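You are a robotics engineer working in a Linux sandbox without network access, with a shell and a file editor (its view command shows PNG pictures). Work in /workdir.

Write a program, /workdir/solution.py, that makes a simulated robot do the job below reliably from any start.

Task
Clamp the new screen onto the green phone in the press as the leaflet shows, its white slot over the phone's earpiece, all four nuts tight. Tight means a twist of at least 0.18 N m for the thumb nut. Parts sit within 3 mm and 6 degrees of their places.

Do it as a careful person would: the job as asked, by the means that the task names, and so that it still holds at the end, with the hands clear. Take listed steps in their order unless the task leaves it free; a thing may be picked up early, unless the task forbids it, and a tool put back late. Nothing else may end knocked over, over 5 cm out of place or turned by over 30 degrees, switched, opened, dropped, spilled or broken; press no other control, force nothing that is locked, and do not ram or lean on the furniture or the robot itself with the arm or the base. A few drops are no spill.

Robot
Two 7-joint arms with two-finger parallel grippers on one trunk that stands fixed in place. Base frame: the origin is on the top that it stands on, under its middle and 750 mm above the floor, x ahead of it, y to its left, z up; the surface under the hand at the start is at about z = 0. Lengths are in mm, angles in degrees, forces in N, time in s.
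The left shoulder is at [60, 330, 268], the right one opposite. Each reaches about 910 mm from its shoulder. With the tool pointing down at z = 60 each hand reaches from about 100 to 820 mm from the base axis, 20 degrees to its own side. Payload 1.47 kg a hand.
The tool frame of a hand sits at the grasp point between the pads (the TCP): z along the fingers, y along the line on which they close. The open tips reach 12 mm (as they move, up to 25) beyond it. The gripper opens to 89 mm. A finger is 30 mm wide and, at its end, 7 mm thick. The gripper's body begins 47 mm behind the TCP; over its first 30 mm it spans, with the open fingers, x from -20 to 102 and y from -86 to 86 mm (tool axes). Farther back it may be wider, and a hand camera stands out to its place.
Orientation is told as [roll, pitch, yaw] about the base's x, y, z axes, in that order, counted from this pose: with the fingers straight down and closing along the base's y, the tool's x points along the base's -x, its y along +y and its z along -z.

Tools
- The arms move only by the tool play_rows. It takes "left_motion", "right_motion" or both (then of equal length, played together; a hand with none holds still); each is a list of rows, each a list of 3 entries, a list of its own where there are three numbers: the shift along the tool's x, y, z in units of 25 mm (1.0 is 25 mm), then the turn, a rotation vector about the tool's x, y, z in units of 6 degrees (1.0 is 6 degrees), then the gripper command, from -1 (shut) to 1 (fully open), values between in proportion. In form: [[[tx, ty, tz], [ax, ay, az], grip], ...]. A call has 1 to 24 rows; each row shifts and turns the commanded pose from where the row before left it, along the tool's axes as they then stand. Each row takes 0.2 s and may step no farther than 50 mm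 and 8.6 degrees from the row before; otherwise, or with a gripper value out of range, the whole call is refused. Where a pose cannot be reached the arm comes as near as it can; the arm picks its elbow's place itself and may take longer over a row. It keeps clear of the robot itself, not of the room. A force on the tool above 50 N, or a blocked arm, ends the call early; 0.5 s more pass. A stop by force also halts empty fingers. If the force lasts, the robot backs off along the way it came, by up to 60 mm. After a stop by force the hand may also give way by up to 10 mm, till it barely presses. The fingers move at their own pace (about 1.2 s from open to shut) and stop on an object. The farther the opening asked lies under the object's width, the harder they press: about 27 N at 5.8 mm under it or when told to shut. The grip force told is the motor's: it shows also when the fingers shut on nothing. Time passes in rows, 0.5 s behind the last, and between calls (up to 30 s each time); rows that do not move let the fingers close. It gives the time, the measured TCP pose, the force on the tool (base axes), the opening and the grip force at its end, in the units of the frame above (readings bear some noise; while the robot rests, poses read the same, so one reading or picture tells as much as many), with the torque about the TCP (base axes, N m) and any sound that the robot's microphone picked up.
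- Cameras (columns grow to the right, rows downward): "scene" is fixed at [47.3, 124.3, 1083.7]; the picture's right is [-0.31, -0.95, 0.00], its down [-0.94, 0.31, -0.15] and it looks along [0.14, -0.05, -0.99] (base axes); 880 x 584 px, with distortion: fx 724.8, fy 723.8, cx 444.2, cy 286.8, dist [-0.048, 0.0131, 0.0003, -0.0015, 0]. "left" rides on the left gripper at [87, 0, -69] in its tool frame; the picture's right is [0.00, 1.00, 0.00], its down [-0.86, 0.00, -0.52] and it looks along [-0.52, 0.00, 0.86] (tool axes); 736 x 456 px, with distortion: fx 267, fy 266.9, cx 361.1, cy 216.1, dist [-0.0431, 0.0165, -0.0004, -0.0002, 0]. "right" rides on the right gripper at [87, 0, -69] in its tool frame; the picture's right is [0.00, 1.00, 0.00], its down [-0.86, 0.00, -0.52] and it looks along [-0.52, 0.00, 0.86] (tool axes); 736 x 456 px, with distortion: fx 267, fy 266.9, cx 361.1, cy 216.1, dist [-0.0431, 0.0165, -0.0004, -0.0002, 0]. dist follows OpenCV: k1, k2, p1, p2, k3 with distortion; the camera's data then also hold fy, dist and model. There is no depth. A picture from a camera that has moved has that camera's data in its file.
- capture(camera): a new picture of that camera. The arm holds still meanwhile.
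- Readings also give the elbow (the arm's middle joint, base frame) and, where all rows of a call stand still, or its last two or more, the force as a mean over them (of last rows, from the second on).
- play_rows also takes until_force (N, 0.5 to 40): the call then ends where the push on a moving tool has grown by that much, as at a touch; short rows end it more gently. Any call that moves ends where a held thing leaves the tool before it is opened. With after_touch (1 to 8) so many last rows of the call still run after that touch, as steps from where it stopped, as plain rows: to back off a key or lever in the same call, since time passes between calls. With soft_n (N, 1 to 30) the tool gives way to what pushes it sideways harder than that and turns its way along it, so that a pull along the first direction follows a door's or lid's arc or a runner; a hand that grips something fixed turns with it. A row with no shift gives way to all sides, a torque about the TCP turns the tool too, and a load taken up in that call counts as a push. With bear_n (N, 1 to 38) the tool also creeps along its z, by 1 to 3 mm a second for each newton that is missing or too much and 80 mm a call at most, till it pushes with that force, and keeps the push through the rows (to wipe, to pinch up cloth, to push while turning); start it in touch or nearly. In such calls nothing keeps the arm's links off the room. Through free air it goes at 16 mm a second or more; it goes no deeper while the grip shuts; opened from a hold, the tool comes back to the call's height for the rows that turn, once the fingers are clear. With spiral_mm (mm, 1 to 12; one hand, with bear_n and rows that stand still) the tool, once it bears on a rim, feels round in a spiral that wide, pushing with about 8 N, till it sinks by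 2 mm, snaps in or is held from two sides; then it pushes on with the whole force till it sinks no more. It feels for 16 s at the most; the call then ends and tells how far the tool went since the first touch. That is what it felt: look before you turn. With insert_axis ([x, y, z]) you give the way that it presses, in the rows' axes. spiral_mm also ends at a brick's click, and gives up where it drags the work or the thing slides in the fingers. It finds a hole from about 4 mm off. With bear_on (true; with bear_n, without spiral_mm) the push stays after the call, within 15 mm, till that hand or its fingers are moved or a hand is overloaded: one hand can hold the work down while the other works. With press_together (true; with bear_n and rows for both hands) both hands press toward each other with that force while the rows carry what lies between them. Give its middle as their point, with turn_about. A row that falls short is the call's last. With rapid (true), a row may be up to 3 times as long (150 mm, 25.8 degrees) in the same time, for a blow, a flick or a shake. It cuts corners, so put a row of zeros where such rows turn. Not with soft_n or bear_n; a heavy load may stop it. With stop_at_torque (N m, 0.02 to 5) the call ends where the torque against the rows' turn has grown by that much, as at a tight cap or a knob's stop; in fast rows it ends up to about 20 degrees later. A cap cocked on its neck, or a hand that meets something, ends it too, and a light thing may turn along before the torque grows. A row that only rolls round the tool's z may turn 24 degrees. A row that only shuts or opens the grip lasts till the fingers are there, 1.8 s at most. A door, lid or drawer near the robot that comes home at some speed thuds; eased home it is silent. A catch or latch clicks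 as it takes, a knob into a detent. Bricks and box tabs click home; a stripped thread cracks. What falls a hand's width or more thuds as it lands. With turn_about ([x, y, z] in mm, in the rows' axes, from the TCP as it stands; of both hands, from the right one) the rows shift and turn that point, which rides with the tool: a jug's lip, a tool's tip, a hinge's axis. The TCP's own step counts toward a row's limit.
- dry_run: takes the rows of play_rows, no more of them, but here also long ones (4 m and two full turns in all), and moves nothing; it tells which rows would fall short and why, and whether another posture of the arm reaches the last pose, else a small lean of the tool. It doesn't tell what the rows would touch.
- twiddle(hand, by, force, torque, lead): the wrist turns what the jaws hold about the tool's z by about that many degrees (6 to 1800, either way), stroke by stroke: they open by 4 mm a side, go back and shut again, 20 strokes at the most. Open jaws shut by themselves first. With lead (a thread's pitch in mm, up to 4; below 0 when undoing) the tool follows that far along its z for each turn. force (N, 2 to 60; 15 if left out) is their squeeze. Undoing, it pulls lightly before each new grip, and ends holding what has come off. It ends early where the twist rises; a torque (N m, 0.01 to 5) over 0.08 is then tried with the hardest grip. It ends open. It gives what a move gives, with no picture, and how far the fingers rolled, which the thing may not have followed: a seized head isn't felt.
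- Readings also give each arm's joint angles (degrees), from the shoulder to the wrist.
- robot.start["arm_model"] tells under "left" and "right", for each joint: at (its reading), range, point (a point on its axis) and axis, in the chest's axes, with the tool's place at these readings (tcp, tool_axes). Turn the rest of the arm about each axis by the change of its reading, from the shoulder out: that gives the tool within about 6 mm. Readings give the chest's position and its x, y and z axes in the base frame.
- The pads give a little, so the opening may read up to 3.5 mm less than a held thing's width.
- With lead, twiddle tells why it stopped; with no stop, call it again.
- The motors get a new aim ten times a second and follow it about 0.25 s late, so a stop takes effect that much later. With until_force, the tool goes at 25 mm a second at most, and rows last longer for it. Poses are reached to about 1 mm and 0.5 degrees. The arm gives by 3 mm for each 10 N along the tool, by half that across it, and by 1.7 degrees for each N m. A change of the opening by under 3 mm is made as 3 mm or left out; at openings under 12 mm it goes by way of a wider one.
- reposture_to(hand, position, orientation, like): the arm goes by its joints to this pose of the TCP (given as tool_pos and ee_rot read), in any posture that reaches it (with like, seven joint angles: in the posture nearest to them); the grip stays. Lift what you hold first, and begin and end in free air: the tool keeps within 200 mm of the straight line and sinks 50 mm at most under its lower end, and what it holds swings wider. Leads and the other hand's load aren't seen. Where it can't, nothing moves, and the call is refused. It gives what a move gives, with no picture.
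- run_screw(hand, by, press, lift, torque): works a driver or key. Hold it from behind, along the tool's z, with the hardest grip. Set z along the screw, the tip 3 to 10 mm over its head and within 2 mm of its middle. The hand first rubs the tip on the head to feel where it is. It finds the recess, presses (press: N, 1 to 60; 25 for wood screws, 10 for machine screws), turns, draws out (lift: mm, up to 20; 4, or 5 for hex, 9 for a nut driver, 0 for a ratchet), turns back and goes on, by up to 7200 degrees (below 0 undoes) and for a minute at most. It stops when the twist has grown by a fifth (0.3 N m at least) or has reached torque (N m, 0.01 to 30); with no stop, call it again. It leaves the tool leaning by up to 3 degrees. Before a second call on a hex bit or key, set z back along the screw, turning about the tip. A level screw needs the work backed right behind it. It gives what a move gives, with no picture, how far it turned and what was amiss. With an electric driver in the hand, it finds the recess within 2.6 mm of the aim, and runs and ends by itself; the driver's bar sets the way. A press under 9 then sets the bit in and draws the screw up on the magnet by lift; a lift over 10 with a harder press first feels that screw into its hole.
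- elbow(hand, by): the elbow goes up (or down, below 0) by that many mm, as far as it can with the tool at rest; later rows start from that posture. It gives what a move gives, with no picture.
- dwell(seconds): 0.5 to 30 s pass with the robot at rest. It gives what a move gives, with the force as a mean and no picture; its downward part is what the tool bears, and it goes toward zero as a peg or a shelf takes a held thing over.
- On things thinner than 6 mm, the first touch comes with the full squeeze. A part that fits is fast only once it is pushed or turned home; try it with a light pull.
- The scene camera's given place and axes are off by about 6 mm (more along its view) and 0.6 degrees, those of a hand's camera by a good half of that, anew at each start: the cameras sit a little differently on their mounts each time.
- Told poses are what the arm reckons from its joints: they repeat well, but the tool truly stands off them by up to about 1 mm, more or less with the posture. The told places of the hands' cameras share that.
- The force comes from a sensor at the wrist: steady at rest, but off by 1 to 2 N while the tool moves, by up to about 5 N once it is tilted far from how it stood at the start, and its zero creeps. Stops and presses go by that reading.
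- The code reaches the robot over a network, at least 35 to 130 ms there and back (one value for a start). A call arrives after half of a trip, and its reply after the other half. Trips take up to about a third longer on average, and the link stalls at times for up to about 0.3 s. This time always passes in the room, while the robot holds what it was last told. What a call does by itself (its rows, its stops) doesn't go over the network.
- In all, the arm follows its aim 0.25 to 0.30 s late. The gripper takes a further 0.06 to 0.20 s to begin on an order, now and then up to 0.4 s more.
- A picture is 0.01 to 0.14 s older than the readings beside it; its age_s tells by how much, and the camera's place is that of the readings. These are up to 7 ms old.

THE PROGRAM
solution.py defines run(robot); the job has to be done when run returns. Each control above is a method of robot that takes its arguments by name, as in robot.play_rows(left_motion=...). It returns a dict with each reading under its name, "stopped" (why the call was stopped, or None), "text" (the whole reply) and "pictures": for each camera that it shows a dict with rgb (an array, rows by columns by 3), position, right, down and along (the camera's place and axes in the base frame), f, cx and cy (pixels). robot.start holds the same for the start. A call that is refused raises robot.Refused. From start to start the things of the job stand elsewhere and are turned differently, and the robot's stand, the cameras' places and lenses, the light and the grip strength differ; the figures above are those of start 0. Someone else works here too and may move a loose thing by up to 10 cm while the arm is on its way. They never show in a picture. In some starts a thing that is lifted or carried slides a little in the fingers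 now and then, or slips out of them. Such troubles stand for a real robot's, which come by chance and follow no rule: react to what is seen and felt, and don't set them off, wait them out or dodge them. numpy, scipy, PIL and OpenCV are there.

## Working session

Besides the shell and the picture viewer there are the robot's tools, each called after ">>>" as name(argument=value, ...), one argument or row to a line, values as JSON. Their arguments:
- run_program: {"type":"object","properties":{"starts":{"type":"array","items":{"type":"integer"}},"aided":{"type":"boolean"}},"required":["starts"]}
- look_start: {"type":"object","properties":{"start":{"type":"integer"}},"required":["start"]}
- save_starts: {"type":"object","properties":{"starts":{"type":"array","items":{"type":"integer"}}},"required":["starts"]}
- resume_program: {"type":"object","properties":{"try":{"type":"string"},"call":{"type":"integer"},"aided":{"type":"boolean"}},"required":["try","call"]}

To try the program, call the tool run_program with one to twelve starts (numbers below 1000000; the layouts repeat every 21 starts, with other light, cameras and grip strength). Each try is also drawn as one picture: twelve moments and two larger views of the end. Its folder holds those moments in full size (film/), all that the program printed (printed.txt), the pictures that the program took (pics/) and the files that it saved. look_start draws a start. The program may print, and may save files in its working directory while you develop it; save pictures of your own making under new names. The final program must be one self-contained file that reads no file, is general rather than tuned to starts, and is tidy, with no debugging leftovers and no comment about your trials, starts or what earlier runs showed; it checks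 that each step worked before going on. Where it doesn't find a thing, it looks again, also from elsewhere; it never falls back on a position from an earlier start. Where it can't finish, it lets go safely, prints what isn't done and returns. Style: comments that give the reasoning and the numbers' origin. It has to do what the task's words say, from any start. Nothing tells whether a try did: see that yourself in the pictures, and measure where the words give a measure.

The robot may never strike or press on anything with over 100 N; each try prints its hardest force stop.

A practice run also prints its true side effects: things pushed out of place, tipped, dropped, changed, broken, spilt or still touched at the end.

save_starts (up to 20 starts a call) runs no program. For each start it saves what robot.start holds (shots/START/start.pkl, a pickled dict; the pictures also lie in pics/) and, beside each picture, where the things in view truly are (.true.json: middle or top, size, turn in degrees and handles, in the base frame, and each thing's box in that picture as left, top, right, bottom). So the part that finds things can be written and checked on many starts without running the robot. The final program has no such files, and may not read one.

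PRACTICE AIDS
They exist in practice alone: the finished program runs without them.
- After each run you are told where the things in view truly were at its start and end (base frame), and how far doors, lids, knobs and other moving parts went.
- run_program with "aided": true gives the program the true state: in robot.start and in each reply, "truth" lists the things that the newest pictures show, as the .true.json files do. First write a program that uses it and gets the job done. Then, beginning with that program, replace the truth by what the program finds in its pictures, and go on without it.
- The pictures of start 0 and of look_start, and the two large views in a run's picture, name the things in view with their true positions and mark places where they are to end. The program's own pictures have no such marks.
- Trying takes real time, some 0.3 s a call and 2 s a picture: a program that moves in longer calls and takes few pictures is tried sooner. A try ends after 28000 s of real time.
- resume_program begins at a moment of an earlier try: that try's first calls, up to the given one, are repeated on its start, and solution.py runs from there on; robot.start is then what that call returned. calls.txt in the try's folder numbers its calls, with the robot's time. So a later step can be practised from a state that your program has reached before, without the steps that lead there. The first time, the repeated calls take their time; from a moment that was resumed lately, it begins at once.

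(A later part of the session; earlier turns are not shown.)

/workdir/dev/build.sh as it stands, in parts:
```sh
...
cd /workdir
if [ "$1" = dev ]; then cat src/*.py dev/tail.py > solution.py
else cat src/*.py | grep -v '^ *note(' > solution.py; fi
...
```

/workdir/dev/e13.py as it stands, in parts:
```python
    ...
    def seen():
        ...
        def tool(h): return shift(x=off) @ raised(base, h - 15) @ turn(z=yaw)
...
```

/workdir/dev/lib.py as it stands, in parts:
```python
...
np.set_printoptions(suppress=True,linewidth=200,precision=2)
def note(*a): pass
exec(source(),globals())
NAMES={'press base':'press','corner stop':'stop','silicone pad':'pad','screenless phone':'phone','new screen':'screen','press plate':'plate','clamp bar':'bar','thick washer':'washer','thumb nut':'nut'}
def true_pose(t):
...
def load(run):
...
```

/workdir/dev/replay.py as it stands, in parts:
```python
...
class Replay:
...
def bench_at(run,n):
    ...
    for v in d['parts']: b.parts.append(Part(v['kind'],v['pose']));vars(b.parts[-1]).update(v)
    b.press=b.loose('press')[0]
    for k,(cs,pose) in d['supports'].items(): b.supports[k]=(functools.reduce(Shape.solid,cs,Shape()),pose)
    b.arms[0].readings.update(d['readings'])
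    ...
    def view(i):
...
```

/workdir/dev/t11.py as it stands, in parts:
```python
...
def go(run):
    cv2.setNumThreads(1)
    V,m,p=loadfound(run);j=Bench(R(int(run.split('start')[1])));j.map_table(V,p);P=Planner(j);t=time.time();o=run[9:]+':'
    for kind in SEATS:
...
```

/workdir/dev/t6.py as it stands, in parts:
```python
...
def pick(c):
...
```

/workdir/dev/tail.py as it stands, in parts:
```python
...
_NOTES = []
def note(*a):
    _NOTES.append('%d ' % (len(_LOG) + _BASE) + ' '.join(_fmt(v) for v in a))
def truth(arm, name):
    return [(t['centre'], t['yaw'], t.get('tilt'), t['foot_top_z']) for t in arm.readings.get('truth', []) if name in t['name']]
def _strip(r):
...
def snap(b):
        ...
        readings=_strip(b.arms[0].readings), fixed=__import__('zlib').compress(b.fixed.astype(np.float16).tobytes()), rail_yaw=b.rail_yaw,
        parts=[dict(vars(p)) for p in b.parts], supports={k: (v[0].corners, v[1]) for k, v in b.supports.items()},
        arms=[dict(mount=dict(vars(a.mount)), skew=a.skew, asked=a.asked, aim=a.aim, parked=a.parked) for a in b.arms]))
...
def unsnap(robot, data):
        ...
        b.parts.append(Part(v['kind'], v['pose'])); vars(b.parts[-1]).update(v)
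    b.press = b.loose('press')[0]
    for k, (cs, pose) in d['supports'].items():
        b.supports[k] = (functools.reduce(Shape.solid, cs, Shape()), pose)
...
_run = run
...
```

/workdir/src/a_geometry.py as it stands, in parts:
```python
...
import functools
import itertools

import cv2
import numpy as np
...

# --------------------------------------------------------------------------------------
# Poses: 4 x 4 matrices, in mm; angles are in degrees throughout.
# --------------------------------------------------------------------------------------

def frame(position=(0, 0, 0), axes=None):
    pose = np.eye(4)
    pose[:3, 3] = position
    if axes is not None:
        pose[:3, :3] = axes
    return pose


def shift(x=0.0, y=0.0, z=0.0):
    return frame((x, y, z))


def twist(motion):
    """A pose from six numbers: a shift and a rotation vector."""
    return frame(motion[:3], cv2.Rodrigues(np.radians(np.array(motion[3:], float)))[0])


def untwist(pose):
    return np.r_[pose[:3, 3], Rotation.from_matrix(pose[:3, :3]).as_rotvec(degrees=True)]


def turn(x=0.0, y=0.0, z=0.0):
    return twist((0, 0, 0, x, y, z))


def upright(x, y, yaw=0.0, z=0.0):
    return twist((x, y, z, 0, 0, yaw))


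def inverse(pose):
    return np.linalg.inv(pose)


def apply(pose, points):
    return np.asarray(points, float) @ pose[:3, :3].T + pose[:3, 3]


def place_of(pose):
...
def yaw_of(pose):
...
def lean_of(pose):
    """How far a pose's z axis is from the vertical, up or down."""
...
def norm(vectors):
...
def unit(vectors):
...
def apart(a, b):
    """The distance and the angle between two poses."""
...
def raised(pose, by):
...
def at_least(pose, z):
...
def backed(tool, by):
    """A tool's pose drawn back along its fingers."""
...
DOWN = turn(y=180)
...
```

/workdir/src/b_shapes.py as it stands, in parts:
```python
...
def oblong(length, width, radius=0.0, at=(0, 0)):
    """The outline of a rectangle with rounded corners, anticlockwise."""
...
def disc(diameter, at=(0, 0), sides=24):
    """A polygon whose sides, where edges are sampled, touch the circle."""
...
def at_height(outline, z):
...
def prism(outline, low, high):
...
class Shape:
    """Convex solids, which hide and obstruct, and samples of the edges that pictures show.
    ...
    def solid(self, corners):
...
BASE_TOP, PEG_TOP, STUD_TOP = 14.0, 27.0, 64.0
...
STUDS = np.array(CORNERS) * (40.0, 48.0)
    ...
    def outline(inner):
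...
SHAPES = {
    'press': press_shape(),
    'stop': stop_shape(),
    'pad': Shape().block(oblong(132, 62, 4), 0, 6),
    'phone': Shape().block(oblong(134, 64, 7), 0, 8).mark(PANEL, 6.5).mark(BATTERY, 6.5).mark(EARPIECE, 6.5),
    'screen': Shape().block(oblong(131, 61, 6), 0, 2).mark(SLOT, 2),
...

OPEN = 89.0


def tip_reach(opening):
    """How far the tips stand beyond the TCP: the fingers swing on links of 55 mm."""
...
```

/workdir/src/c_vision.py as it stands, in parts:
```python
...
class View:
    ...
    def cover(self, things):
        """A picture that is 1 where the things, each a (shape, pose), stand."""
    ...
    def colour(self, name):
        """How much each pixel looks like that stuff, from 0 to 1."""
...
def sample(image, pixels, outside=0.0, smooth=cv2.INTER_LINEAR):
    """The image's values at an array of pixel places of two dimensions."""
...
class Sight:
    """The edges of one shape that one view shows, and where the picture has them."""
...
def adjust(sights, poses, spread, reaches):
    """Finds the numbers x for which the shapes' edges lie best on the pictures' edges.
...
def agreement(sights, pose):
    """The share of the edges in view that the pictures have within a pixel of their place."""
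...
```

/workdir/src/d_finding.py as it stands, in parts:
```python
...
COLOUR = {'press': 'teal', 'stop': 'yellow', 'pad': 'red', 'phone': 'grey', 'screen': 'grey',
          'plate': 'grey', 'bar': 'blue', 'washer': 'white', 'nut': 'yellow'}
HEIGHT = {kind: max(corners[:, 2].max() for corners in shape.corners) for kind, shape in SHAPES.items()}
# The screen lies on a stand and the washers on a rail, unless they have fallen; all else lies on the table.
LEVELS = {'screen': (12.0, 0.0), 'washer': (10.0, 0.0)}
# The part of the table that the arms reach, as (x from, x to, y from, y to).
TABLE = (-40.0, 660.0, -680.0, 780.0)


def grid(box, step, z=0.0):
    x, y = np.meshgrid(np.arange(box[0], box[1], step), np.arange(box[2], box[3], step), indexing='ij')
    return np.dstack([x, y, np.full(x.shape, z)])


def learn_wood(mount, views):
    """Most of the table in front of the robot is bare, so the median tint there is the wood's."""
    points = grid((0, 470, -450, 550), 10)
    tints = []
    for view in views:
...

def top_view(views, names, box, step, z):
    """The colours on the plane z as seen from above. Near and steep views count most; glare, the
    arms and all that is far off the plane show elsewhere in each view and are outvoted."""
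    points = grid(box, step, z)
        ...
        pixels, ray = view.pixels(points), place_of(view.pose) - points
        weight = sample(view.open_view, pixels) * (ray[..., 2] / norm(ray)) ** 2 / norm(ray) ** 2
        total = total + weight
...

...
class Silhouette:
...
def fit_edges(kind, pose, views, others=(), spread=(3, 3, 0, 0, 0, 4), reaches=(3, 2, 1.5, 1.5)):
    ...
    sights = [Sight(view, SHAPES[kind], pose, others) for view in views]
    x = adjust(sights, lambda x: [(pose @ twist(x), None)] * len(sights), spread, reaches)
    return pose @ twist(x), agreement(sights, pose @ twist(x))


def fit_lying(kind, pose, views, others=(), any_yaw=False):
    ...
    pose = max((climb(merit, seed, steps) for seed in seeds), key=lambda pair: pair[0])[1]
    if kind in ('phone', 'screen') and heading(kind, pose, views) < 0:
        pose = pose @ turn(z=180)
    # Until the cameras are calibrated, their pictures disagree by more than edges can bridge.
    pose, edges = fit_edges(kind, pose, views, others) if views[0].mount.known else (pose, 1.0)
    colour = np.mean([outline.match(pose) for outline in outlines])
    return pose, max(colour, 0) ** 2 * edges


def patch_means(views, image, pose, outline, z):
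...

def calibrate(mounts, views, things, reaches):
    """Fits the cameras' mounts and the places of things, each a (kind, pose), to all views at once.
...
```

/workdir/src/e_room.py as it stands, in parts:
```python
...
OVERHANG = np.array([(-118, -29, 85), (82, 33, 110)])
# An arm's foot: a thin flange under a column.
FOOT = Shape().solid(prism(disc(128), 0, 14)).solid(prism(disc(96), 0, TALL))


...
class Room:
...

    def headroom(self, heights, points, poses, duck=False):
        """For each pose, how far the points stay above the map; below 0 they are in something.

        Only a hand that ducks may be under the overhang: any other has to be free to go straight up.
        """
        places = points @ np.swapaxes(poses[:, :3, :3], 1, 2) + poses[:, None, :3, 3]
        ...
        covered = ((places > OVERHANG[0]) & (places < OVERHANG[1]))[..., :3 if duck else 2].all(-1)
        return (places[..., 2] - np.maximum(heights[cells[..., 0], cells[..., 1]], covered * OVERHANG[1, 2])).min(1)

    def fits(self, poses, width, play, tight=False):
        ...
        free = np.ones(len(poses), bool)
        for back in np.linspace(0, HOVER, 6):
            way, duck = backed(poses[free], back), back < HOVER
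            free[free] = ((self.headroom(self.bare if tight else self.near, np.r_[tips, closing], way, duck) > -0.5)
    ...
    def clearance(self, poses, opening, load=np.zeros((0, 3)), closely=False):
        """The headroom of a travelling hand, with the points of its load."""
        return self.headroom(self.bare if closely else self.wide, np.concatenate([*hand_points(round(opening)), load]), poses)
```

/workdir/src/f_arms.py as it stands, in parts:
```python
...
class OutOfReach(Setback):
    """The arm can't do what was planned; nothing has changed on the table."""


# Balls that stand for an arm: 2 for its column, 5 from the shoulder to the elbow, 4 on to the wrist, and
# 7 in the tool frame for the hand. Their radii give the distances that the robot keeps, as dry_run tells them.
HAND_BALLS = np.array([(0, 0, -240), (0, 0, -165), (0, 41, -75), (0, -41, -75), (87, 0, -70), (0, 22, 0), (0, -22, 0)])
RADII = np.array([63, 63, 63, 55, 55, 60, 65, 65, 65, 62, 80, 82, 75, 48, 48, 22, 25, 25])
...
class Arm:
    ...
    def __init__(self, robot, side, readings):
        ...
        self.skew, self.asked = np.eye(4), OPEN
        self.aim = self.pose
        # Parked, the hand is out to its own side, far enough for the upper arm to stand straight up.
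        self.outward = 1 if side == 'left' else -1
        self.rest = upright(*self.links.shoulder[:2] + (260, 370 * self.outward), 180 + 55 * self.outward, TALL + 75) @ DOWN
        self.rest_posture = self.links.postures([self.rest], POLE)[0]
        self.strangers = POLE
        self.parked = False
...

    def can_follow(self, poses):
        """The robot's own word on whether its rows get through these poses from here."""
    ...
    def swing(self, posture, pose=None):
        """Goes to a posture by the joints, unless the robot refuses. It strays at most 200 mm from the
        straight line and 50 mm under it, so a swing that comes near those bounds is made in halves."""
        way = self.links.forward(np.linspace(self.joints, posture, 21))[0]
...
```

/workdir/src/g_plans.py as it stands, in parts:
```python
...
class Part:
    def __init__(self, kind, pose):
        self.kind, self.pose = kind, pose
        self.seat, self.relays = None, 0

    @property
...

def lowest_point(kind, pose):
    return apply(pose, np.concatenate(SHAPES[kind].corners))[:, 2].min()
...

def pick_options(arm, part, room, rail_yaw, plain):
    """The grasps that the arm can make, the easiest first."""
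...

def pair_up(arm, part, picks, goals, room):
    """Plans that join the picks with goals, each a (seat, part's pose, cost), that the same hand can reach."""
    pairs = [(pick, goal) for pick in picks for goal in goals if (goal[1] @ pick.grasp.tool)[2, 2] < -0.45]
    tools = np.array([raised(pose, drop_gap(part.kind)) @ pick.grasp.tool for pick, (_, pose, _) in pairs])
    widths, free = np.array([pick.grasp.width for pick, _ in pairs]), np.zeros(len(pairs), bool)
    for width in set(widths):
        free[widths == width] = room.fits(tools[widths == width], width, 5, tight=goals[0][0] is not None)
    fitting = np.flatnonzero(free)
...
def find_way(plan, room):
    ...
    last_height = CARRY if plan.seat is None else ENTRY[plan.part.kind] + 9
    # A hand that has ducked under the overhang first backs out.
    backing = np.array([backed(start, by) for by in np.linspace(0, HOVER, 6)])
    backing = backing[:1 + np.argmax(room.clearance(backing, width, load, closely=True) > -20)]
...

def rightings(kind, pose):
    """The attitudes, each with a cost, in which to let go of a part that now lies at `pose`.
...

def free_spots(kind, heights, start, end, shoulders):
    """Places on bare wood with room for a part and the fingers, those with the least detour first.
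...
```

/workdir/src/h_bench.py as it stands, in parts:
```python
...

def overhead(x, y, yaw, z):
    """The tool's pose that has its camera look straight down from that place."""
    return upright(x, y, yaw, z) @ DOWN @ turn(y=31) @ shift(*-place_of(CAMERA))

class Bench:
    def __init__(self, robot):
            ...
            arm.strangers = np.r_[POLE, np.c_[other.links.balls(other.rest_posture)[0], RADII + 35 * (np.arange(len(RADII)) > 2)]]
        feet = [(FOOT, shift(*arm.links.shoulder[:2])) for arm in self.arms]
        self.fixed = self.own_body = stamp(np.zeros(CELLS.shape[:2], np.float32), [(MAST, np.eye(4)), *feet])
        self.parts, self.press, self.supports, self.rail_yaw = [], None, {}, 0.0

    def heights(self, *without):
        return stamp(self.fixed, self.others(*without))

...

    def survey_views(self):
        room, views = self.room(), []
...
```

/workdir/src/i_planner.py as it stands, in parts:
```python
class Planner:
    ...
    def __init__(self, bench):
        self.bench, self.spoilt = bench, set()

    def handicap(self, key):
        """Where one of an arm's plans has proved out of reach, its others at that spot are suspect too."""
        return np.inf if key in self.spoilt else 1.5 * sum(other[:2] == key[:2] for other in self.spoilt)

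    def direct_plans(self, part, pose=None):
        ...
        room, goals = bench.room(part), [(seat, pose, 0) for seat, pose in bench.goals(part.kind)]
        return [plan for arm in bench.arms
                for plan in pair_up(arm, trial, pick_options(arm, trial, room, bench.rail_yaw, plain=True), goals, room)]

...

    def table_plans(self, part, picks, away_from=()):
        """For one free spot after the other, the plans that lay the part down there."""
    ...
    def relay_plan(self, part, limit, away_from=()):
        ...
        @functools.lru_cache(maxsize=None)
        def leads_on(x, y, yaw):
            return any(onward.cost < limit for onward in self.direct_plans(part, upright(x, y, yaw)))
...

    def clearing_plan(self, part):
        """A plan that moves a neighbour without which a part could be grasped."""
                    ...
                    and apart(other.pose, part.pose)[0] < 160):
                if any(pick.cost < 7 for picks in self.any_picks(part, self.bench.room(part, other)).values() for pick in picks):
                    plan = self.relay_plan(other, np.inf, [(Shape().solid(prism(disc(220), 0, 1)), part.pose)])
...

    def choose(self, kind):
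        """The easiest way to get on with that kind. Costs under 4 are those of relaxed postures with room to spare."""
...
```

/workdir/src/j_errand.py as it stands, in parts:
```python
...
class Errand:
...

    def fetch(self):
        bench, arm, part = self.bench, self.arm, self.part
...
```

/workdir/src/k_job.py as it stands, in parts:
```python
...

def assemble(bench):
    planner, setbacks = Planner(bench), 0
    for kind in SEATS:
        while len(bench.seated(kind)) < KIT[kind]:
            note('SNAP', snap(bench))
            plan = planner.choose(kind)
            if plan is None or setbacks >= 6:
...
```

```bash
cd /workdir && mkdir -p bak/028 && cp src/*.py bak/028/ && python3 - <<'E'
import re
def sub(f,a,b,n=1):
    s=open(f).read(); assert s.count(a)>=1,(f,a[:60]); open(f,'w').write(s.replace(a,b) if n==0 else s.replace(a,b,n))
f='src/a_geometry.py'
s=open(f).read()
open(f,'w').write('''"""Builds up the phone press as its leaflet shows: corner stops, pad, phone, screen, plate, bars, washers
and nuts, and then tightens the nuts crosswise.

The hands' cameras survey the table and are calibrated on the parts themselves. Each part is measured
again from close by, carried by whichever arm reaches both it and its seat (or else by way of the table),
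set in by feel, and checked in a picture. A part that was moved or has slipped is searched for, and
turned back on its feet if need be.
"""
'''+s)
sub(f,'''def apply(pose, points):''','''def nudged(pose, motion):
    """The pose shifted along the base's axes, and turned about them where it stands."""
    step = twist(motion)
    return frame(place_of(pose) + place_of(step), step[:3, :3] @ pose[:3, :3])


def tilt_up(way):
    """The least turn that makes a direction point straight up."""
    axis = np.cross(way, (0, 0, 1))
    angle = np.degrees(np.arctan2(norm(axis), way[2]))
    return turn(*angle * unit(axis)) if norm(axis) > 1e-6 else turn(x=angle)


def apply(pose, points):''')

f='src/b_shapes.py'
sub(f,'''OPEN = 89.0
''','''HEIGHT = {kind: max(corners[:, 2].max() for corners in shape.corners) for kind, shape in SHAPES.items()}


def lowest_point(kind, pose):
    return apply(pose, np.concatenate(SHAPES[kind].corners))[:, 2].min()


def lying(kind, up):
    """A part's pose on the table with that direction of its own pointing up, its middle over the origin."""
    corners = apply(tilt_up(up), np.concatenate(SHAPES[kind].corners))
    low, high = corners.min(0), corners.max(0)
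    return shift(*-(low + high)[:2] / 2, -low[2]) @ tilt_up(up)


OPEN = 89.0
''')

f='src/d_finding.py'
sub(f,'''HEIGHT = {kind: max(corners[:, 2].max() for corners in shape.corners) for kind, shape in SHAPES.items()}
''','')
sub(f,'''def top_view(views, names, box, step, z):
    """The colours on the plane z as seen from above. Near and steep views count most; glare, the
    arms and all that is far off the plane show elsewhere in each view and are outvoted."""''','''def top_view(views, names, box, step, z, masks=()):
    """The colours at the height z as seen from above. Near and steep views count most; glare, the
    arms and all that is far off that height show elsewhere in each view and are outvoted."""''')
sub(f,'''        weight = sample(view.open_view, pixels) * (ray''','''        weight = sample(view.open_view * (1 - view.cover(masks)), pixels) * (ray''')
sub(f,'''    x = adjust(sights, lambda x: [(pose @ twist(x), None)] * len(sights), spread, reaches)
    return pose @ twist(x), agreement(sights, pose @ twist(x))
''','''    pose = nudged(pose, adjust(sights, lambda x: [(nudged(pose, x), None)] * len(sights), spread, reaches))
    return pose, agreement(sights, pose)


def fit_facing(kind, pose, views, others=(), spread=(3, 3, 0, 0, 0, 4)):
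    """Like fit_edges, but tells the ends of the phone and the screen apart, which takes a fitted pose."""
    pose, edges = fit_edges(kind, pose, views, others, spread)
    if kind in ('phone', 'screen') and heading(kind, pose, views) < 0:
        return fit_edges(kind, pose @ turn(z=180), views, others, spread)
    return pose, edges
''')
sub(f,'''    if kind in ('phone', 'screen') and heading(kind, pose, views) < 0:
        pose = pose @ turn(z=180)
    # Until the cameras are calibrated, their pictures disagree by more than edges can bridge.
    pose, edges = fit_edges(kind, pose, views, others) if views[0].mount.known else (pose, 1.0)
''','''    # Until the cameras are calibrated, their pictures disagree by more than edges can bridge.
    if views[0].mount.known:
        pose, edges = fit_facing(kind, pose, views, others)
    else:
        pose, edges = pose @ turn(z=180 * (kind in ('phone', 'screen') and heading(kind, pose, views) < 0)), 1.0
''')
sub(f,'''def calibrate(mounts''','''# The directions, in a part's own axes, that can point up once it has tumbled and come to rest: the faces of
# its hull that have its weight over them. The other parts are too flat to stay on anything but a face.
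RESTS = {'nut': ((0, 0, 1), (0, 0, -1), (1, 0, 0), (1, 0, 1)),
         'stop': ((0, 0, 1), (0, 0, -1), (1, 0, 0), (0, 1, 0), (-1, 0, 0), (0, -1, 0), (1, 1, 0), (-16, 7, 0), (7, -16, 0))}


def fit_fallen(kind, places, views, others, alike):
    """Fits a part that may have fallen, as (grade, pose): it lies at one of the places in any attitude, or
    is propped up near them. `alike` are those of the other things that have its colour."""
    views = best_views(views, places[0])
    outlines = [Silhouette(view, kind, places[0], alike, 30) for view in views]

    def merit(pose):
        return sum(outline.merit(pose) for outline in outlines)

    rough, steps = [], np.diag((3, 3, 3, 8, 8, 8) if kind in RESTS else (3, 3, 3, 6, 3, 3))
    for place, rest in itertools.product(places, (lying(kind, up) for up in RESTS.get(kind, [(0, 0, 1)]))):
        def merit_at(place, rest=rest):
            return merit(place @ rest)
        for seed in sorted((place @ turn(z=yaw) for yaw in range(0, 360, 20)), key=merit_at)[-2:]:
            value, seed = climb(merit_at, seed, steps[[0, 1, 5]])
            rough.append((value, seed @ rest))
    fits = []
    for _, pose in sorted(rough, key=lambda pair: -pair[0])[:6]:
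        level, level_edges = fit_facing(kind, pose, views, others)
        free, free_edges = fit_facing(kind, climb(merit, pose, steps)[1], views, others, (3, 3, 3, 6, 6, 4))
        # With all six numbers free a fit is less sure, so it has to be clearly different and better.
        same = abs(free[2, 3] - level[2, 3]) < 2.5 and free[2, :3] @ level[2, :3] > np.cos(np.radians(4))
        fits += [(level_edges, level), (0.9 * free_edges * (not same), free)]
    return max(fits, key=lambda fit: fit[0])


def calibrate(mounts''')

f='src/e_room.py'
sub(f,'''# An arm's foot: a thin flange under a column.
FOOT = Shape().solid(prism(disc(128), 0, 14)).solid(prism(disc(96), 0, TALL))
''','''# An arm's foot: a thin flange under a column. As dry_run tells, the robot keeps its hands 85 mm from a
# column's axis from 31 mm up; only fingertips that reach in under that get nearer.
FOOT = Shape().solid(prism(disc(128), 0, 14)).solid(prism(disc(96), 0, TALL))
COLUMNS, BERTH, BERTH_FROM = ((60, 330), (60, -330)), 87.0, 29.0
''')
sub(f,'''    def headroom(self, heights, points, poses, duck=False):
        """For each pose, how far the points stay above the map; below 0 they are in something.

        Only a hand that ducks may be under the overhang: any other has to be free to go straight up.
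        """''','''    def headroom(self, heights, points, poses, duck=False, hand=True):
        """For each pose, how far the points stay above the map; below 0 they are in something.

        Only what ducks may be under the overhang or a column's berth: all else has to be free to go straight up.
        """''')
sub(f,'''        return (places[..., 2] - np.maximum(heights[cells[..., 0], cells[..., 1]], covered * OVERHANG[1, 2])).min(1)
''','''        ground = np.maximum(heights[cells[..., 0], cells[..., 1]], covered * OVERHANG[1, 2])
        for x, y in COLUMNS if hand else ():
            ground[(np.hypot(places[..., 0] - x, places[..., 1] - y) < BERTH) & (places[..., 2] > BERTH_FROM * duck)] = TALL
        return (places[..., 2] - ground).min(1, initial=np.inf)
''')
sub(f,'''        return self.headroom(self.bare if closely else self.wide, np.concatenate([*hand_points(round(opening)), load]), poses)''',
'''        heights = self.bare if closely else self.wide
        return np.minimum(self.headroom(heights, np.concatenate(hand_points(round(opening))), poses),
                          self.headroom(heights, load, poses, hand=False))''')
sub(f,'''        for back in np.linspace(0, HOVER, 6):
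''','''        for back in (0, 5, 10, 18, 30, 45, 60, HOVER):
''')

f='src/f_arms.py'
sub(f,'''        self.aim = self.pose
        return not stopped and apart(pose, self.pose)[0] < 10
''','''        self.aim = self.pose
        if stopped and stopped.startswith('refused'):
            # Rows may come nearer to the other arm than a swing may.
            return self.attempt(*way[2:-1:2], pose, step=45)
        return not stopped and apart(pose, self.pose)[0] < 10
''')
sub(f,'''        """Goes to a posture by the joints, unless the robot refuses. It strays at most 200 mm from the
        straight line and 50 mm under it, so a swing that comes near those bounds is made in halves."""''',
'''        """Goes to a posture by the joints. The robot strays at most 200 mm from the straight line and
        50 mm under it, so a swing that comes near those bounds is made in halves."""''')
sub(f,'''    """The arm can't do what was planned; nothing has changed on the table."""
''','''    """The arm can't do what was planned; nothing has changed on the table."""


class PressMoved(Setback):
    """The press isn't where it was last seen."""
''')

f='src/g_plans.py'
s=open(f).read()
a=s.index('def lowest_point');b=s.index('def pick_options')
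s=s[:a]+'''def tipped(pose):
    """Whether a part lies on its side or its head; from under 40 degrees a nut falls back on its foot."""
    return pose[2, 2] < np.cos(np.radians(40))


def lowest_tip(tips, width):
    """The height of the fingers' lowest corner, `tips` being the pose of the point between their ends."""
    return apply(tips, at_height(oblong(30, width + 15), 0))[:, 2].min()


def pinches(kind, pose, rail_yaw):
    """Where the fingers can close on a part, as (x, y, bearing, width, cost, the most lean) in its own frame."""
    if kind == 'stop':
        # In line with an arm, from its end to the socket's outer face; across an arm's end; across the corners.
        return [(-3.5, -8, 90, 32, 0, 60), (-8, -3.5, 0, 32, 0, 60), (-3.5, -27, 0, 9, 2.5, 0), (-27, -3.5, 90, 9, 2.5, 0),
                (-4, -4, 45, 33.9, 1, 60), (-11.5, -11.5, 135, 35.4, 1.5, 60)]
    # A leaning pad holds a thin part by one corner only.
    lean = 60 if HEIGHT[kind] > 10 else 30 if HEIGHT[kind] > 5 else 0
    if kind not in ('washer', 'nut'):
        return [(x, 0, 90, WIDTH[kind], abs(x) / 12, lean) for x in (0, 10, -10, 25, -25, 42, -42, 56, -56)]
    level = np.degrees(np.arctan2(pose[2, 1], pose[2, 0])) + 90
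    if lean_of(pose) > 40:
        bearings = [level]
    elif kind == 'washer' and pose[2, 3] == LEVELS['washer'][0]:
        bearings = [rail_yaw - yaw_of(pose) + 90]
    else:
        bearings = np.arange(0, 180, 30) + level * (lean_of(pose) > 4)
    return [(0, 0, bearing, WIDTH[kind], 0, lean) for bearing in bearings]


def grasps(kind, pose, rail_yaw):
    """The tool's poses in the part's frame. Only plain ones, square to a level part, are sure enough
    for the press; the others are for getting a part out of a tight place or back on its feet."""
    # The fingers close on the middle of a part's sides, or of a nut's rim.
    middle = 11.0 if kind == 'nut' else HEIGHT[kind] / 2
    floor = max(lowest_point(kind, pose) + min(TIPS[kind], 1.5), 0.7)
    # As (lean, how far the tips reach past that middle, how far they are set aside, cost). Taken by its upper
    # half only, a part needs less room beside it, but may slide less before it falls.
    deep = middle - TIPS[kind]
    styles = [(0, deep, 0, 0)] + [(0, middle - HEIGHT[kind] / 2, 0, 1.5)] * int(HEIGHT[kind] > 6)
    styles += [(0, deep, aside, 2) for aside in (10, -10) if WIDTH[kind] > HEIGHT[kind] and kind in ('stop', 'nut', 'washer')]
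    styles += [(lean, 5, 0, abs(lean) / 12) for lean in range(-60, 61, 15) if lean]
    found = []
    for (x, y, bearing, width, cost, most), flip, (lean, depth, aside, extra) in itertools.product(
            pinches(kind, pose, rail_yaw), (0, 180), styles):
        closing = (pose @ turn(z=bearing + flip))[:3, 0]
        if abs(closing[2]) > 0.65 or abs(lean) > most or (aside and width < 20):
            continue
        down = -pose[:3, 2] * np.sign(pose[2, 2]) if lean_of(pose) < 40 else unit(closing * closing[2] - (0, 0, 1))
        pinch = frame(apply(pose, (x, y, middle)), np.c_[np.cross(closing, down), closing, down])
        if lean:
            # Leaning about the closing axis keeps the pads flat on the part, but lowers one corner of the
            # tips. That corner goes under the part's middle, so that the middle is well within the pads.
            room, sine, cosine = pinch[2, 3] - floor, np.sin(np.radians(abs(lean))), np.cos(np.radians(lean))
            depth = min(depth, room / (sine + cosine))
            aside = np.sign(lean) * max(15 - (room - depth * cosine) / sine, 0)
        tips = pinch @ turn(y=lean) @ shift(aside, 0, depth)
        tips = raised(tips, max(floor - lowest_tip(tips, width), 0))
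        # Raised clear of the table, the pads must still cover a third of the part's sides.
        if (inverse(tips) @ pinch)[2, 3] < min(HEIGHT[kind] / 6, 2):
            found.append(Grasp(inverse(pose) @ tips @ shift(z=-tip_reach(width)), width, cost + extra,
                               abs(x) < 28 and bearing % 90 * (kind == 'stop') == 0 and lean == aside == 0 and pose[2, 2] > 0.998))
    return found


'''+s[b:]
s=s.replace(" if WIDTH[kind] > HEIGHT[kind] and kind in ('stop', 'nut', 'washer')]"," if kind in ('stop', 'nut', 'washer')]")
s=s.replace('''def pair_up(arm, part, picks, goals, room):
    """Plans that join the picks with goals, each a (seat, part's pose, cost), that the same hand can reach."""
    pairs = [(pick, goal) for pick in picks for goal in goals if (goal[1] @ pick.grasp.tool)[2, 2] < -0.45]
    tools = np.array([raised(pose, drop_gap(part.kind)) @ pick.grasp.tool for pick, (_, pose, _) in pairs])
''','''def pair_up(arm, part, picks, goals_for, room, seated):
    """Plans that join each pick with those of its goals, each a (seat, part's pose, cost), that the same hand can reach."""
    pairs = [(pick, goal) for pick in picks for goal in goals_for(pick.grasp)]
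    tools = np.array([raised(pose, drop_gap(part.kind) * seated) @ pick.grasp.tool for pick, (_, pose, _) in pairs])
''').replace("tight=goals[0][0] is not None)","tight=seated)")
a=s.index('def rightings');b=s.index('def free_spots')
s=s[:a]+'''def layings(part, grasp, as_it_is):
    """The attitudes, each with a cost, in which to let go of a part on the table.

    The hand turns a tipped part about the closing axis, by a quarter turn at most: from its head to its
    side, or from its side to its foot. It needn't go quite all the way, as the part falls the rest.
    """
    up, own_z = part.pose[2, :3], np.array((0, 0, 1))
    side = np.cross(own_z, grasp.tool[:3, 1])
    if not tipped(part.pose):
        ups = [(own_z, 0)]
    elif as_it_is:
        ups = [(up, 0)]
    elif up[2] < -0.7:
        ups = [(way * side - np.tan(np.radians(short)) * own_z, short / 12) for way in (1, -1) for short in (0, 14)]
    else:
        ups = [(own_z + np.tan(np.radians(short)) * np.sign(up @ side) * side, short / 12) for short in (0, 14, 28)]
    for up, cost in ups:
        pose = lying(part.kind, up)
        # Where a fingertip touches first, the part drops the rest.
        drop = max(0.7 - lowest_tip(pose @ grasp.tool @ shift(z=tip_reach(grasp.width)), grasp.width), 0)
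        if drop < 5 and lean_of(pose @ grasp.tool) < 63 and (pose @ grasp.tool)[2, 2] < 0:
            yield raised(pose, drop), cost + drop / 4 * tipped(part.pose)


'''+s[b:]
s=s.replace('''    backing = np.array([backed(start, by) for by in np.linspace(0, HOVER, 6)])''','''    backing = np.array([backed(start, by) for by in np.linspace(0, HOVER, 11)])''')
s=s.replace("# A hand that has ducked under the overhang first backs out.","# A hand that has ducked under something first backs out.")
open(f,'w').write(s)
E
python3 - <<'E'
import pickle,glob,numpy as np
print({tuple(np.round(np.array(pickle.load(open(f,'rb'))['arm_model']['left']['point'][0])[:2]))for f in glob.glob('/workdir/shots/*/start.pkl')})
E
```

```text
{(np.float64(60.0), np.float64(330.0))}
```

```bash
cd /workdir && python3 - <<'E'
def sub(f,a,b):
    s=open(f).read(); assert s.count(a)==1,(f,a[:60],s.count(a)); open(f,'w').write(s.replace(a,b))
sub('src/a_geometry.py','import itertools\n','import itertools\nimport re\n')
f='src/g_plans.py'
sub(f,"""        self.seat, self.relays = None, 0
""","""        # `fast` is for the screen that has been rubbed into its rim, and for a nut that has proved tight.
        self.seat, self.relays, self.fast = None, 0, False
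""")
sub(f,'''def lowest_tip(''','''def on_support(kind, pose):
    return kind in LEVELS and abs(pose[2, 3] - LEVELS[kind][0]) < 0.01 and lean_of(pose) < 0.1


def lowest_tip(''')
sub(f,"elif kind == 'washer' and pose[2, 3] == LEVELS['washer'][0]:","elif on_support(kind, pose):")
sub(f,"    floor = max(lowest_point(kind, pose) + min(TIPS[kind], 1.5), 0.7)\n","    floor = max(lowest_point(kind, pose), 0) + (TIPS[kind] if on_support(kind, pose) else np.clip(TIPS[kind], 0.7, 1.5))\n")

f='src/h_bench.py'
s=open(f).read()
a=s.index('    def survey_views');
s=s[:a]+'''    def seat_of(self, kind, pose):
        """The free seat that a part at this pose sits in, by the task's 3 mm and 6 degrees; or None."""
        for seat, goal in self.goals(kind):
            x, y, z, *tilt, yaw = untwist(inverse(goal) @ pose)
            if (np.hypot(x, y) < 3 and -2.5 < z < 2.5 + THREAD * (kind == 'nut') and norm(tilt) < 4
                    and abs(yaw) < (16 if kind in ('washer', 'nut') else 6)):
                return seat
        return None

    def survey_views(self):
        """Views of the whole table; each survey takes them from somewhat other places than the one before."""
        room, views, offset = self.room(), [], 40 * (self.surveys % 3)
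        self.surveys += 1
        for arm in sorted(self.arms, key=lambda arm: arm.parked):
            self.use(arm)
            arm.set_opening(OPEN)
            goals = [overhead(x + offset / 2, y - offset * arm.outward, yaw, 420) for x, y, yaw in SURVEY[arm.side]]
            for goal, posture in zip(goals, arm.links.postures(goals, arm.strangers)[0]):
                with contextlib.suppress(OutOfReach):
                    arm.travel(goal, posture, room)
                    views.append(arm.look())
        return views

    def look_around(self, point, arms=None, height=150):
        """Views of a place from three sides, by the arm that gets nearest to being straight over it."""
        room, offers = self.room(), []
        shifts = lattice((-60, 0, 60, 120), (-120, -60, 0, 60, 120), (0, 70, 190))
        for arm in arms or self.arms:
            stations = []
            for side in (0, 120, 240):
                tools = np.array([upright(point[0] + x, point[1] + y, side + yaw, height + z) @ DOWN
                                  for x, y, z in shifts for yaw in (-30, 30)])
                postures, strains = arm.links.postures(tools, arm.strangers)
                costs = np.where(room.clearance(tools, OPEN) > 30, 2 * strains, np.inf)
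                costs += norm(tools[:, :3, 3] - (*point[:2], height)) / 25
                stations.append((costs.min(), tools[costs.argmin()], postures[costs.argmin()]))
            offers.append((sum(min(cost, 100) for cost, _, _ in stations) + 2 * arm.parked, arm, stations))
        _, arm, stations = min(offers, key=lambda offer: offer[0])
        self.use(arm)
        arm.set_opening(OPEN)
        views = []
        for cost, tool, posture in sorted(stations, key=lambda station: station[2][6]):
            with contextlib.suppress(OutOfReach):
                if cost < np.inf:
                    arm.travel(tool, posture, room)
                    views.append(arm.look())
        return views

    def first_survey(self):
        """Finds the kit and calibrates the cameras on it."""
        for arm in self.arms:
            arm.attempt(at_least(arm.aim, TALL + 75))
        views, mounts = [], [arm.mount for arm in self.arms]
        for _ in range(2):
            views += self.survey_views()
            for mount in mounts:
                learn_wood(mount, [view for view in views if view.mount is mount])
            # The large parts show even through uncalibrated cameras, and calibrate them for the small ones.
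            large = choose(candidates(('press', 'pad', 'phone', 'screen', 'plate', 'bar'), views), KIT)
            calibrate(mounts, views, large, (8, 6, 4, 3, 2, 1.5))
            found = calibrate(mounts, views, choose(candidates(KIT, views), KIT), (3, 2, 1.5))
            note('FOUND', len(found))
            if len(found) == sum(KIT.values()):
                break
        self.parts = [Part(kind, pose) for kind, pose in found]
        if not self.loose('press'):
            raise Setback('the press base is nowhere to be seen')
        self.press = self.loose('press')[0]
        self.map_table(views)
        # From far off, a camera's place can't well be told from its tilt; close views of the press settle that.
        for arm in sorted(self.arms, key=lambda arm: arm.parked):
            views += self.look_around(place_of(self.press.pose), [arm], 115)
        for part, (_, pose) in zip(self.parts, calibrate(mounts, views, found, (8, 6, 4, 3, 2, 1.5))):
            part.pose = pose

    def map_table(self, views=()):
        """Maps all that stands on the table besides the kit."""
        # The stand and the rail are wood themselves; they are known by what lies on them, and remembered.
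        for screen in (part for part in self.loose('screen') if on_support('screen', part.pose)):
            self.supports['stand'] = Shape().solid(prism(oblong(131, 61), -0.5, 0)), screen.pose
        washers = np.array([place_of(part.pose) for part in self.loose('washer') if on_support('washer', part.pose)])
        if len(washers) > 1 and 'rail' not in self.supports:
            along = np.linalg.svd(washers - washers.mean(0))[2][0]
            self.rail_yaw = np.degrees(np.arctan2(along[1], along[0]))
            rail = Shape().solid(prism(oblong(190, 22), 0, 4)).solid(prism(oblong(190, 12), 0, 7))
            self.supports['rail'] = rail, upright(*washers.mean(0)[:2], self.rail_yaw)
        if views:
            self.fixed = np.where(self.own_body > 0, self.own_body, open_ends(lean_leaflets(carve(views, self.others()))))

    def lose(self, part):
        """Notes that a part is somewhere near its pose, and has to be searched for."""
        self.parts.remove(part)
        self.lost.append(part)

    def sightings(self, kind, views, box, count):
        """Where the views show a part of that kind besides the known ones, as (grade, pose), best first."""
        name, others = COLOUR[kind], self.others()
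        alike = [part.thing for part in self.parts if COLOUR[part.kind] == name]
        # It lies on the table or on something known, but not on a peg or a stud.
        tops = stamp(np.zeros_like(self.fixed), others)
        ground = sample(ndimage.grey_opening(tops, 7), cells_of(grid(box, CELL))[..., ::-1], smooth=cv2.INTER_NEAREST)
        top = top_view(views, [name], box, CELL, ground + HEIGHT[kind] / 2, alike)[name]
        found = []
        for _, x, y, _ in spots(top, 1 - top, box, CELL, SIZES[name], count):
            near = norm(CELLS[..., :2] - (x, y)) < WIDTH[kind] / 2
            if near.any() and self.fixed[near].min() < STUD_TOP:
                levels = {*np.percentile(tops[near], (10, 50, 90), method='nearest').round(1), *LEVELS.get(kind, ())}
                found.append(fit_fallen(kind, [upright(x, y, 0, level) for level in sorted(levels)], views, others, alike))
        for _, goal in {seat: (seat, goal) for seat, goal in self.goals(kind)}.values():
            for lift in (0, 4, 8) if kind in ('washer', 'nut') else (0,):
                pose, edges = fit_facing(kind, raised(goal, lift), best_views(views, goal), others, (1, 1, 2, 0, 0, 2))
                found.append((0.9 * edges, pose))
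        note('sightings', *(np.r_[grade, place_of(pose), lean_of(pose) * np.sign(pose[2, 2])] for grade, pose in sorted(found, key=lambda entry: -entry[0])[:3]))
        return sorted(found, key=lambda entry: -entry[0])

    def look_for(self, part, point):
        """Whether a lost part is found round that point. Of a part that is there, 0.6 to 0.9 of the
        edges show in their places; of one that isn't, up to 0.3 by chance."""
        for _ in range(2):
            box = np.repeat(point[:2], 2) + (-170, 170, -170, 170)
            views = self.look_around(point)
            grade, pose = next(iter(self.sightings(part.kind, views, box, 5) if views else ()), (0, None))
            if not 0.25 < grade < 0.65 or norm(place_of(pose)[:2] - point[:2]) < 50:
                break
            point = place_of(pose)
        if grade > 0.45:
            part.pose, part.seat, part.fast = pose, self.seat_of(part.kind, pose), False
            self.parts.append(part)
            note('REFOUND', part.kind, place_of(pose), np.degrees(np.arccos(pose[2, 2])), part.seat, grade, truth(self.arms[self.arms[0].parked], part.kind, place_of(pose)))
        return grade > 0.45

    def search(self, part):
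        """Finds a part again: round where it was last, if that is known, and then all over the table."""
        if part.pose is not None and self.look_for(part, place_of(part.pose)):
            return self.map_table()
        views = self.survey_views()
        for _, pose in self.sightings(part.kind, views, TABLE, 10)[:3]:
            if self.look_for(part, place_of(pose)):
                return self.map_table(views)
        raise Setback(f'a {part.kind} is nowhere to be seen')

    def follow(self, part, view):
        """Measures a part anew in a close view, and makes sure that it is still there."""
        spin = 0 if part.kind in ('nut', 'washer') and lean_of(part.pose) < 4 else 3
        pose, agree = fit_edges(part.kind, part.pose, [view], self.others(part), (2, 2, 0, 0, 0, spin), CLOSE)
        facing = heading(part.kind, pose, [view]) if part.kind in ('phone', 'screen') else 0
        note('follow', untwist(inverse(part.pose) @ pose)[[0, 1, 5]], agree, facing)
        if agree < 0.3 or apart(pose, part.pose)[0] > 6 or facing < -0.3:
            raise Setback(f'the {part.kind} is not where it was')
        part.pose = pose

    def move_press(self, pose):
        motion = pose @ inverse(self.press.pose)
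        for part in self.parts:
            if part is self.press or part.seat is not None:
                part.pose = motion @ part.pose

    def follow_press(self, view):
        """Measures the press anew, by its own edges and by those of the stops, which sit on it without play."""
        before = self.press.pose
        members = [(part, inverse(before) @ part.pose) for part in (self.press, *self.seated('stop'))]
        sights = [Sight(view, SHAPES[part.kind], part.pose, self.others(part)) for part, _ in members]
        pose = before @ twist(adjust(sights, lambda x: [(before @ twist(x) @ place, None) for _, place in members],
                                     (2, 2, 0.7, 0, 0, 1.5), CLOSE))
        agree = np.average([agreement([sight], pose @ place) for sight, (_, place) in zip(sights, members)],
                           weights=[len(sight.points) + 1e-6 for sight in sights])
        note('press', untwist(inverse(before) @ pose)[[0, 1, 5]], pose[2, 3], agree)
        if agree < 0.25:
            raise PressMoved('the press is not where it was')
        # The press stands on the table: what it seems to be off that is an error of distance along the view.
        along = view.pose[:3, 2]
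        self.move_press(frame(-pose[2, 3] * along / along[2]) @ pose)

    def find_press(self):
        """Finds the press again, with all that sits on it. Its two ends are alike."""
        before = self.press.pose
        box = np.repeat(place_of(before)[:2], 2) + (-250, 250, -250, 250)
        for grade, _, pose in candidates(('press',), self.look_around(place_of(before), height=220), box)[:1]:
            note('PRESS', grade, place_of(pose))
            self.move_press(min((pose, pose @ turn(z=180)), key=lambda pose: apart(pose, before)[1]))
'''
s=s.replace('''        self.parts, self.press, self.supports, self.rail_yaw = [], None, {}, 0.0
''','''        self.parts, self.lost, self.press = [], [], None
        self.supports, self.rail_yaw, self.surveys = {}, 0.0, 0
''').replace("        return stamp(self.fixed, self.others(*without))","        return stamp(self.fixed, [*self.supports.values(), *self.others(*without)])")
s=s.replace('''        feet = [(FOOT, shift(*arm.links.shoulder[:2])) for arm in self.arms]
''','''        feet = [(FOOT, shift(*column)) for column in COLUMNS]
''')
s=s.replace('''

def overhead(''','''# In a close view a mm is two or three pixels; the search for edges narrows through these.
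CLOSE = (6, 4, 3, 2, 1.5, 1.5)


def overhead(''')
open(f,'w').write(s)

f='src/i_planner.py'
sub(f,"self.bench, self.spoilt = bench, set()","self.bench, self.failures = bench, collections.Counter()")
sub(f,'''        """Where one of an arm's plans has proved out of reach, its others at that spot are suspect too."""
        return np.inf if key in self.spoilt else 1.5 * sum(other[:2] == key[:2] for other in self.spoilt)''',
'''        """A plan that has failed comes last, and that arm's others at the same spot are suspect too."""
        return 10 * self.failures[key] + 1.5 * sum(count for other, count in self.failures.items() if other[:2] == key[:2])''')
sub(f,'''        return [plan for arm in bench.arms
                for plan in pair_up(arm, trial, pick_options(arm, trial, room, bench.rail_yaw, plain=True), goals, room)]''',
'''        return [plan for arm in bench.arms for plan in pair_up(
            arm, trial, pick_options(arm, trial, room, bench.rail_yaw, plain=True), lambda grasp: goals, room, True)]''')
s=open(f).read()
a=s.index('    def table_plans');b=s.index('    def clearing_plan')
s=s[:a]+'''    def table_plans(self, part, picks, away_from=(), as_it_is=True):
        """For one free spot after the other, the plans that lay the part down there."""
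        bench = self.bench
        heights = stamp(bench.heights(part), away_from)
        room, shoulders = Room(heights), [arm.links.shoulder for arm in bench.arms]
        for x, y in itertools.islice(free_spots(part.kind, heights, part.pose, bench.press.pose, shoulders), 16):
            def goals_for(grasp, x=x, y=y):
                goals = [(None, upright(x, y, yaw) @ pose, cost) for pose, cost in layings(part, grasp, as_it_is) for yaw in ROUND]
                poses = np.reshape([pose for _, pose, _ in goals], (-1, 4, 4))
                return itertools.compress(goals, room.headroom(room.wide, underside(part.kind), poses, hand=False)
                                          >= room.headroom(0 * heights, underside(part.kind), poses, hand=False) - 1)
            yield [plan for arm in picks for plan in pair_up(arm, part, picks[arm], goals_for, room, False)]

    def any_picks(self, part, room, limit=np.inf, as_it_is=True):
        """For each arm its few best grasps, plain or not, by which the part can be laid down."""
        picks = {}
        for arm in self.bench.arms:
            offers = ((pick.cost + self.handicap(pick.key) + min((cost for _, cost in layings(part, pick.grasp, as_it_is)), default=np.inf), pick)
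                      for pick in pick_options(arm, part, room, self.bench.rail_yaw, plain=False))
            picks[arm] = [pick for cost, pick in sorted(offers, key=lambda offer: offer[0]) if cost < limit][:8]
        return picks

    def relay_plan(self, part, limit, away_from=(), as_it_is=True):
        """A plan that lays a part down where a hand can take it on to its seat at less than that cost."""
        @functools.lru_cache(maxsize=None)
        def leads_on(x, y, z, yaw):
            return any(onward.cost < limit for onward in self.direct_plans(part, upright(x, y, yaw)))

        def useful(plan):
            return limit == np.inf or tipped(part.pose) or leads_on(*place_of(plan.goal).round(), round(yaw_of(plan.goal)))
        picks = self.any_picks(part, self.bench.room(part), limit + 1, as_it_is)
        found = (self.first_workable(plans, limit + 2, useful) for plans in self.table_plans(part, picks, away_from, as_it_is))
        return next(filter(None, found), None) if any(picks.values()) else None

'''+s[b:]
a=s.index('    def choose')
s=s[:a]+'''    def easiest(self, parts):
        """The easiest way to get on with one of these parts. Costs under 4 are those of relaxed postures with room to spare."""
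        direct = [plan for part in parts for plan in self.direct_plans(part)]
        for limit in (4, 7, 12):
            yield self.first_workable(direct, limit)
            for part in parts:
                # A tipped part is turned over; only where there is no room for that is it first moved as it lies.
                if tipped(part.pose):
                    yield self.relay_plan(part, limit + 3, as_it_is=False)
                if part.relays < (1 if tipped(part.pose) else 2) and (limit > 4 or not tipped(part.pose)) or limit == 12:
                    yield self.relay_plan(part, limit - 0.5)
            for part in parts if limit == 7 and not direct else ():
                yield self.clearing_plan(part)
        yield self.first_workable(direct)
        for part in parts:
            yield self.relay_plan(part, np.inf, as_it_is=False)

    def choose(self, kind):
        """The next trip for that kind, or None. A part that has fallen on something comes first: it may be in the way."""
        parts = self.bench.loose(kind)
        astray = [part for part in parts if lowest_point(kind, part.pose) > 3 and not on_support(kind, part.pose)]
        return next(filter(None, itertools.chain(self.easiest(astray), self.easiest(parts))), None)
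'''
s=s.replace('''                if any(pick.cost < 7 for picks in self.any_picks(part, self.bench.room(part, other)).values() for pick in picks):''','''                if any(self.any_picks(part, self.bench.room(part, other), 7).values()):''')
s=s.replace("def leads_on(x, y, z, yaw)","def leads_on(x, y, yaw)").replace("leads_on(*place_of(plan.goal).round(), ","leads_on(*plan.goal[:2, 3].round(), ")
open(f,'w').write(s)

f='src/j_errand.py'
s=open(f).read()
a=s.index('    def fetch(self)')
s=s[:a]+'''    def run(self):
        try:
            self.fetch()
            self.carry()
            self.set_down()
        except OutOfReach:
            raise
        except Setback:
            self.abandon()
            self.bench.lose(self.part)
            raise

    def fetch(self):
        bench, arm, part = self.bench, self.arm, self.part
        bench.use(arm)
        arm.set_opening(self.plan.opening)
        arm.travel(backed(self.tool_for(part.pose), HOVER), self.plan.posture, bench.room())
        bench.follow(part, arm.look())
        self.way = self.planner.way_for(self.plan)
        if self.way is None or not arm.can_follow([self.tool_for(part.pose), *self.way, self.tool_for(self.goal)]):
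            raise OutOfReach(f'the {arm.side} arm could not carry the {self.kind} that way')
        arm.move(backed(self.tool_for(part.pose), 24))
        bench.follow(part, arm.look())
        arm.move(self.tool_for(part.pose), step=4, until_force=6)
        if HEIGHT[self.kind] < 5 and not on_support(self.kind, part.pose):
            self.feel_ground()
        arm.set_opening(self.width - 8)
        note('grip', arm.opening - self.width, arm.reading('wrist_force'))
        if not self.in_hand:
            raise Setback(f'the fingers did not get hold of the {self.kind}')
        if self.plan.seat is not None:
            # Closing has pushed the part to the middle, so its place in the hand is measured now.
            view = arm.look()
            part.pose = frame(view.tool[:3, 1] * -(inverse(view.tool) @ part.pose @ self.plan.grasp.tool)[1, 3]) @ part.pose
            bench.follow(part, view)
            self.held = inverse(view.tool) @ part.pose

    def feel_ground(self):
        """The tool's height is known to a millimetre, which is too little for a thin part on a flat top.
        So the tips feel for the top, and rise by what they will come down as they close."""
        arm, tool = self.arm, self.arm.aim
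        closing = tip_reach(self.width) - tip_reach(arm.opening)
        touched = not arm.attempt(tool @ shift(z=closing + 3), step=0.7, until_force=2)
        note('ground', arm.pose[2, 3] - tip_reach(arm.opening), touched)
        arm.move(backed(arm.pose, closing + 0.2) if touched else tool)

    def check_grip(self):
        if not self.in_hand:
            raise Setback(f'the {self.kind} slipped out of the fingers')

    def look(self):
        """Measures the part in the fingers, and the press under it."""
        self.check_grip()
        view = self.arm.look()
        pose, agree = fit_edges(self.kind, view.tool @ self.held, [view], (), (2, 2, 1, 4, 4, 2), (9, *CLOSE))
        slide = untwist(inverse(view.tool @ self.held) @ pose)
        note('held', slide, agree)
        # One view tells a part's place to about a mm, its height to two, and its tilt to two degrees.
        if agree < 0.25 or norm(slide[:2]) > 2.5 or abs(slide[2]) > 3 or norm(slide[3:5]) > 4:
            self.held = inverse(view.tool) @ pose
            raise Setback(f'the {self.kind} has slid in the fingers')
        if norm(slide[:2]) > 1.3:
            self.held = self.held @ shift(*slide[:2])
        self.part.pose = view.tool @ self.held
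        self.bench.follow_press(view)

    def carry(self):
        self.arm.move(*self.way)
        self.check_grip()
        if self.plan.seat is not None:
            self.look()

    def lower(self, height, force, step):
        """Goes down to that height over the goal, or till something touches; tells how much height is left.

        A stop takes a quarter of a second to act, and adds 4 N for each mm of the rows' length.
        """
        self.arm.attempt(self.tool_for(self.goal, height), step=step, until_force=force)
        note('down', untwist(inverse(self.goal) @ self.arm.pose @ self.held)[:3], self.arm.reading('wrist_force'), bool(self.arm.readings['stopped']))
        self.check_grip()
        return self.height_left()

    def feel_round(self, force, width):
        self.arm.press([self.arm.aim] * 2, force, spiral_mm=width)
        note('spiral', untwist(inverse(self.goal) @ self.arm.pose @ self.held)[:3], self.arm.readings['stopped'])

    def line_up(self):
        """Holds the part just over where it will meet the press; tells how high that is over its seat."""
        entry = ENTRY[self.kind] - SEATS[self.kind][0][2]
        self.arm.move(self.tool_for(self.goal, entry + 5), step=15)
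        self.look()
        self.arm.move(self.tool_for(self.goal, entry + 1.5))
        return entry

    def drop_in(self):
        """The stops' chamfers lead a flat part in; once past them, it may drop the rest."""
        entry, gap = self.line_up(), drop_gap(self.kind)
        return any(self.lower(gap or -1.5, force, 3) < gap + 2.5 for force in (5, 10, 15)) or self.height_left() < entry - 4

    def slip_on(self):
        """The pegs and studs end in a narrow tip of 2 mm, and a part often lands on the step under it. Pushed
        hard there, it would tilt in the fingers and jam; so it comes down gently and feels round for the way."""
        entry, gap = self.line_up(), drop_gap(self.kind)
        past, home = entry - 6, gap + 4
        for force, width in ((3, 2), (4, 3), (6, 4), (0, 0)):
            if self.height_left() < past + 1 or self.lower(past, 2, 0.7) < past + 1:
                self.lower(gap or -1.5, 5, 1.5)
            if self.height_left() < home:
                return True
            if force:
                self.feel_round(force + 2 * (self.kind != 'washer'), width)
        return False

    def screw_on(self):
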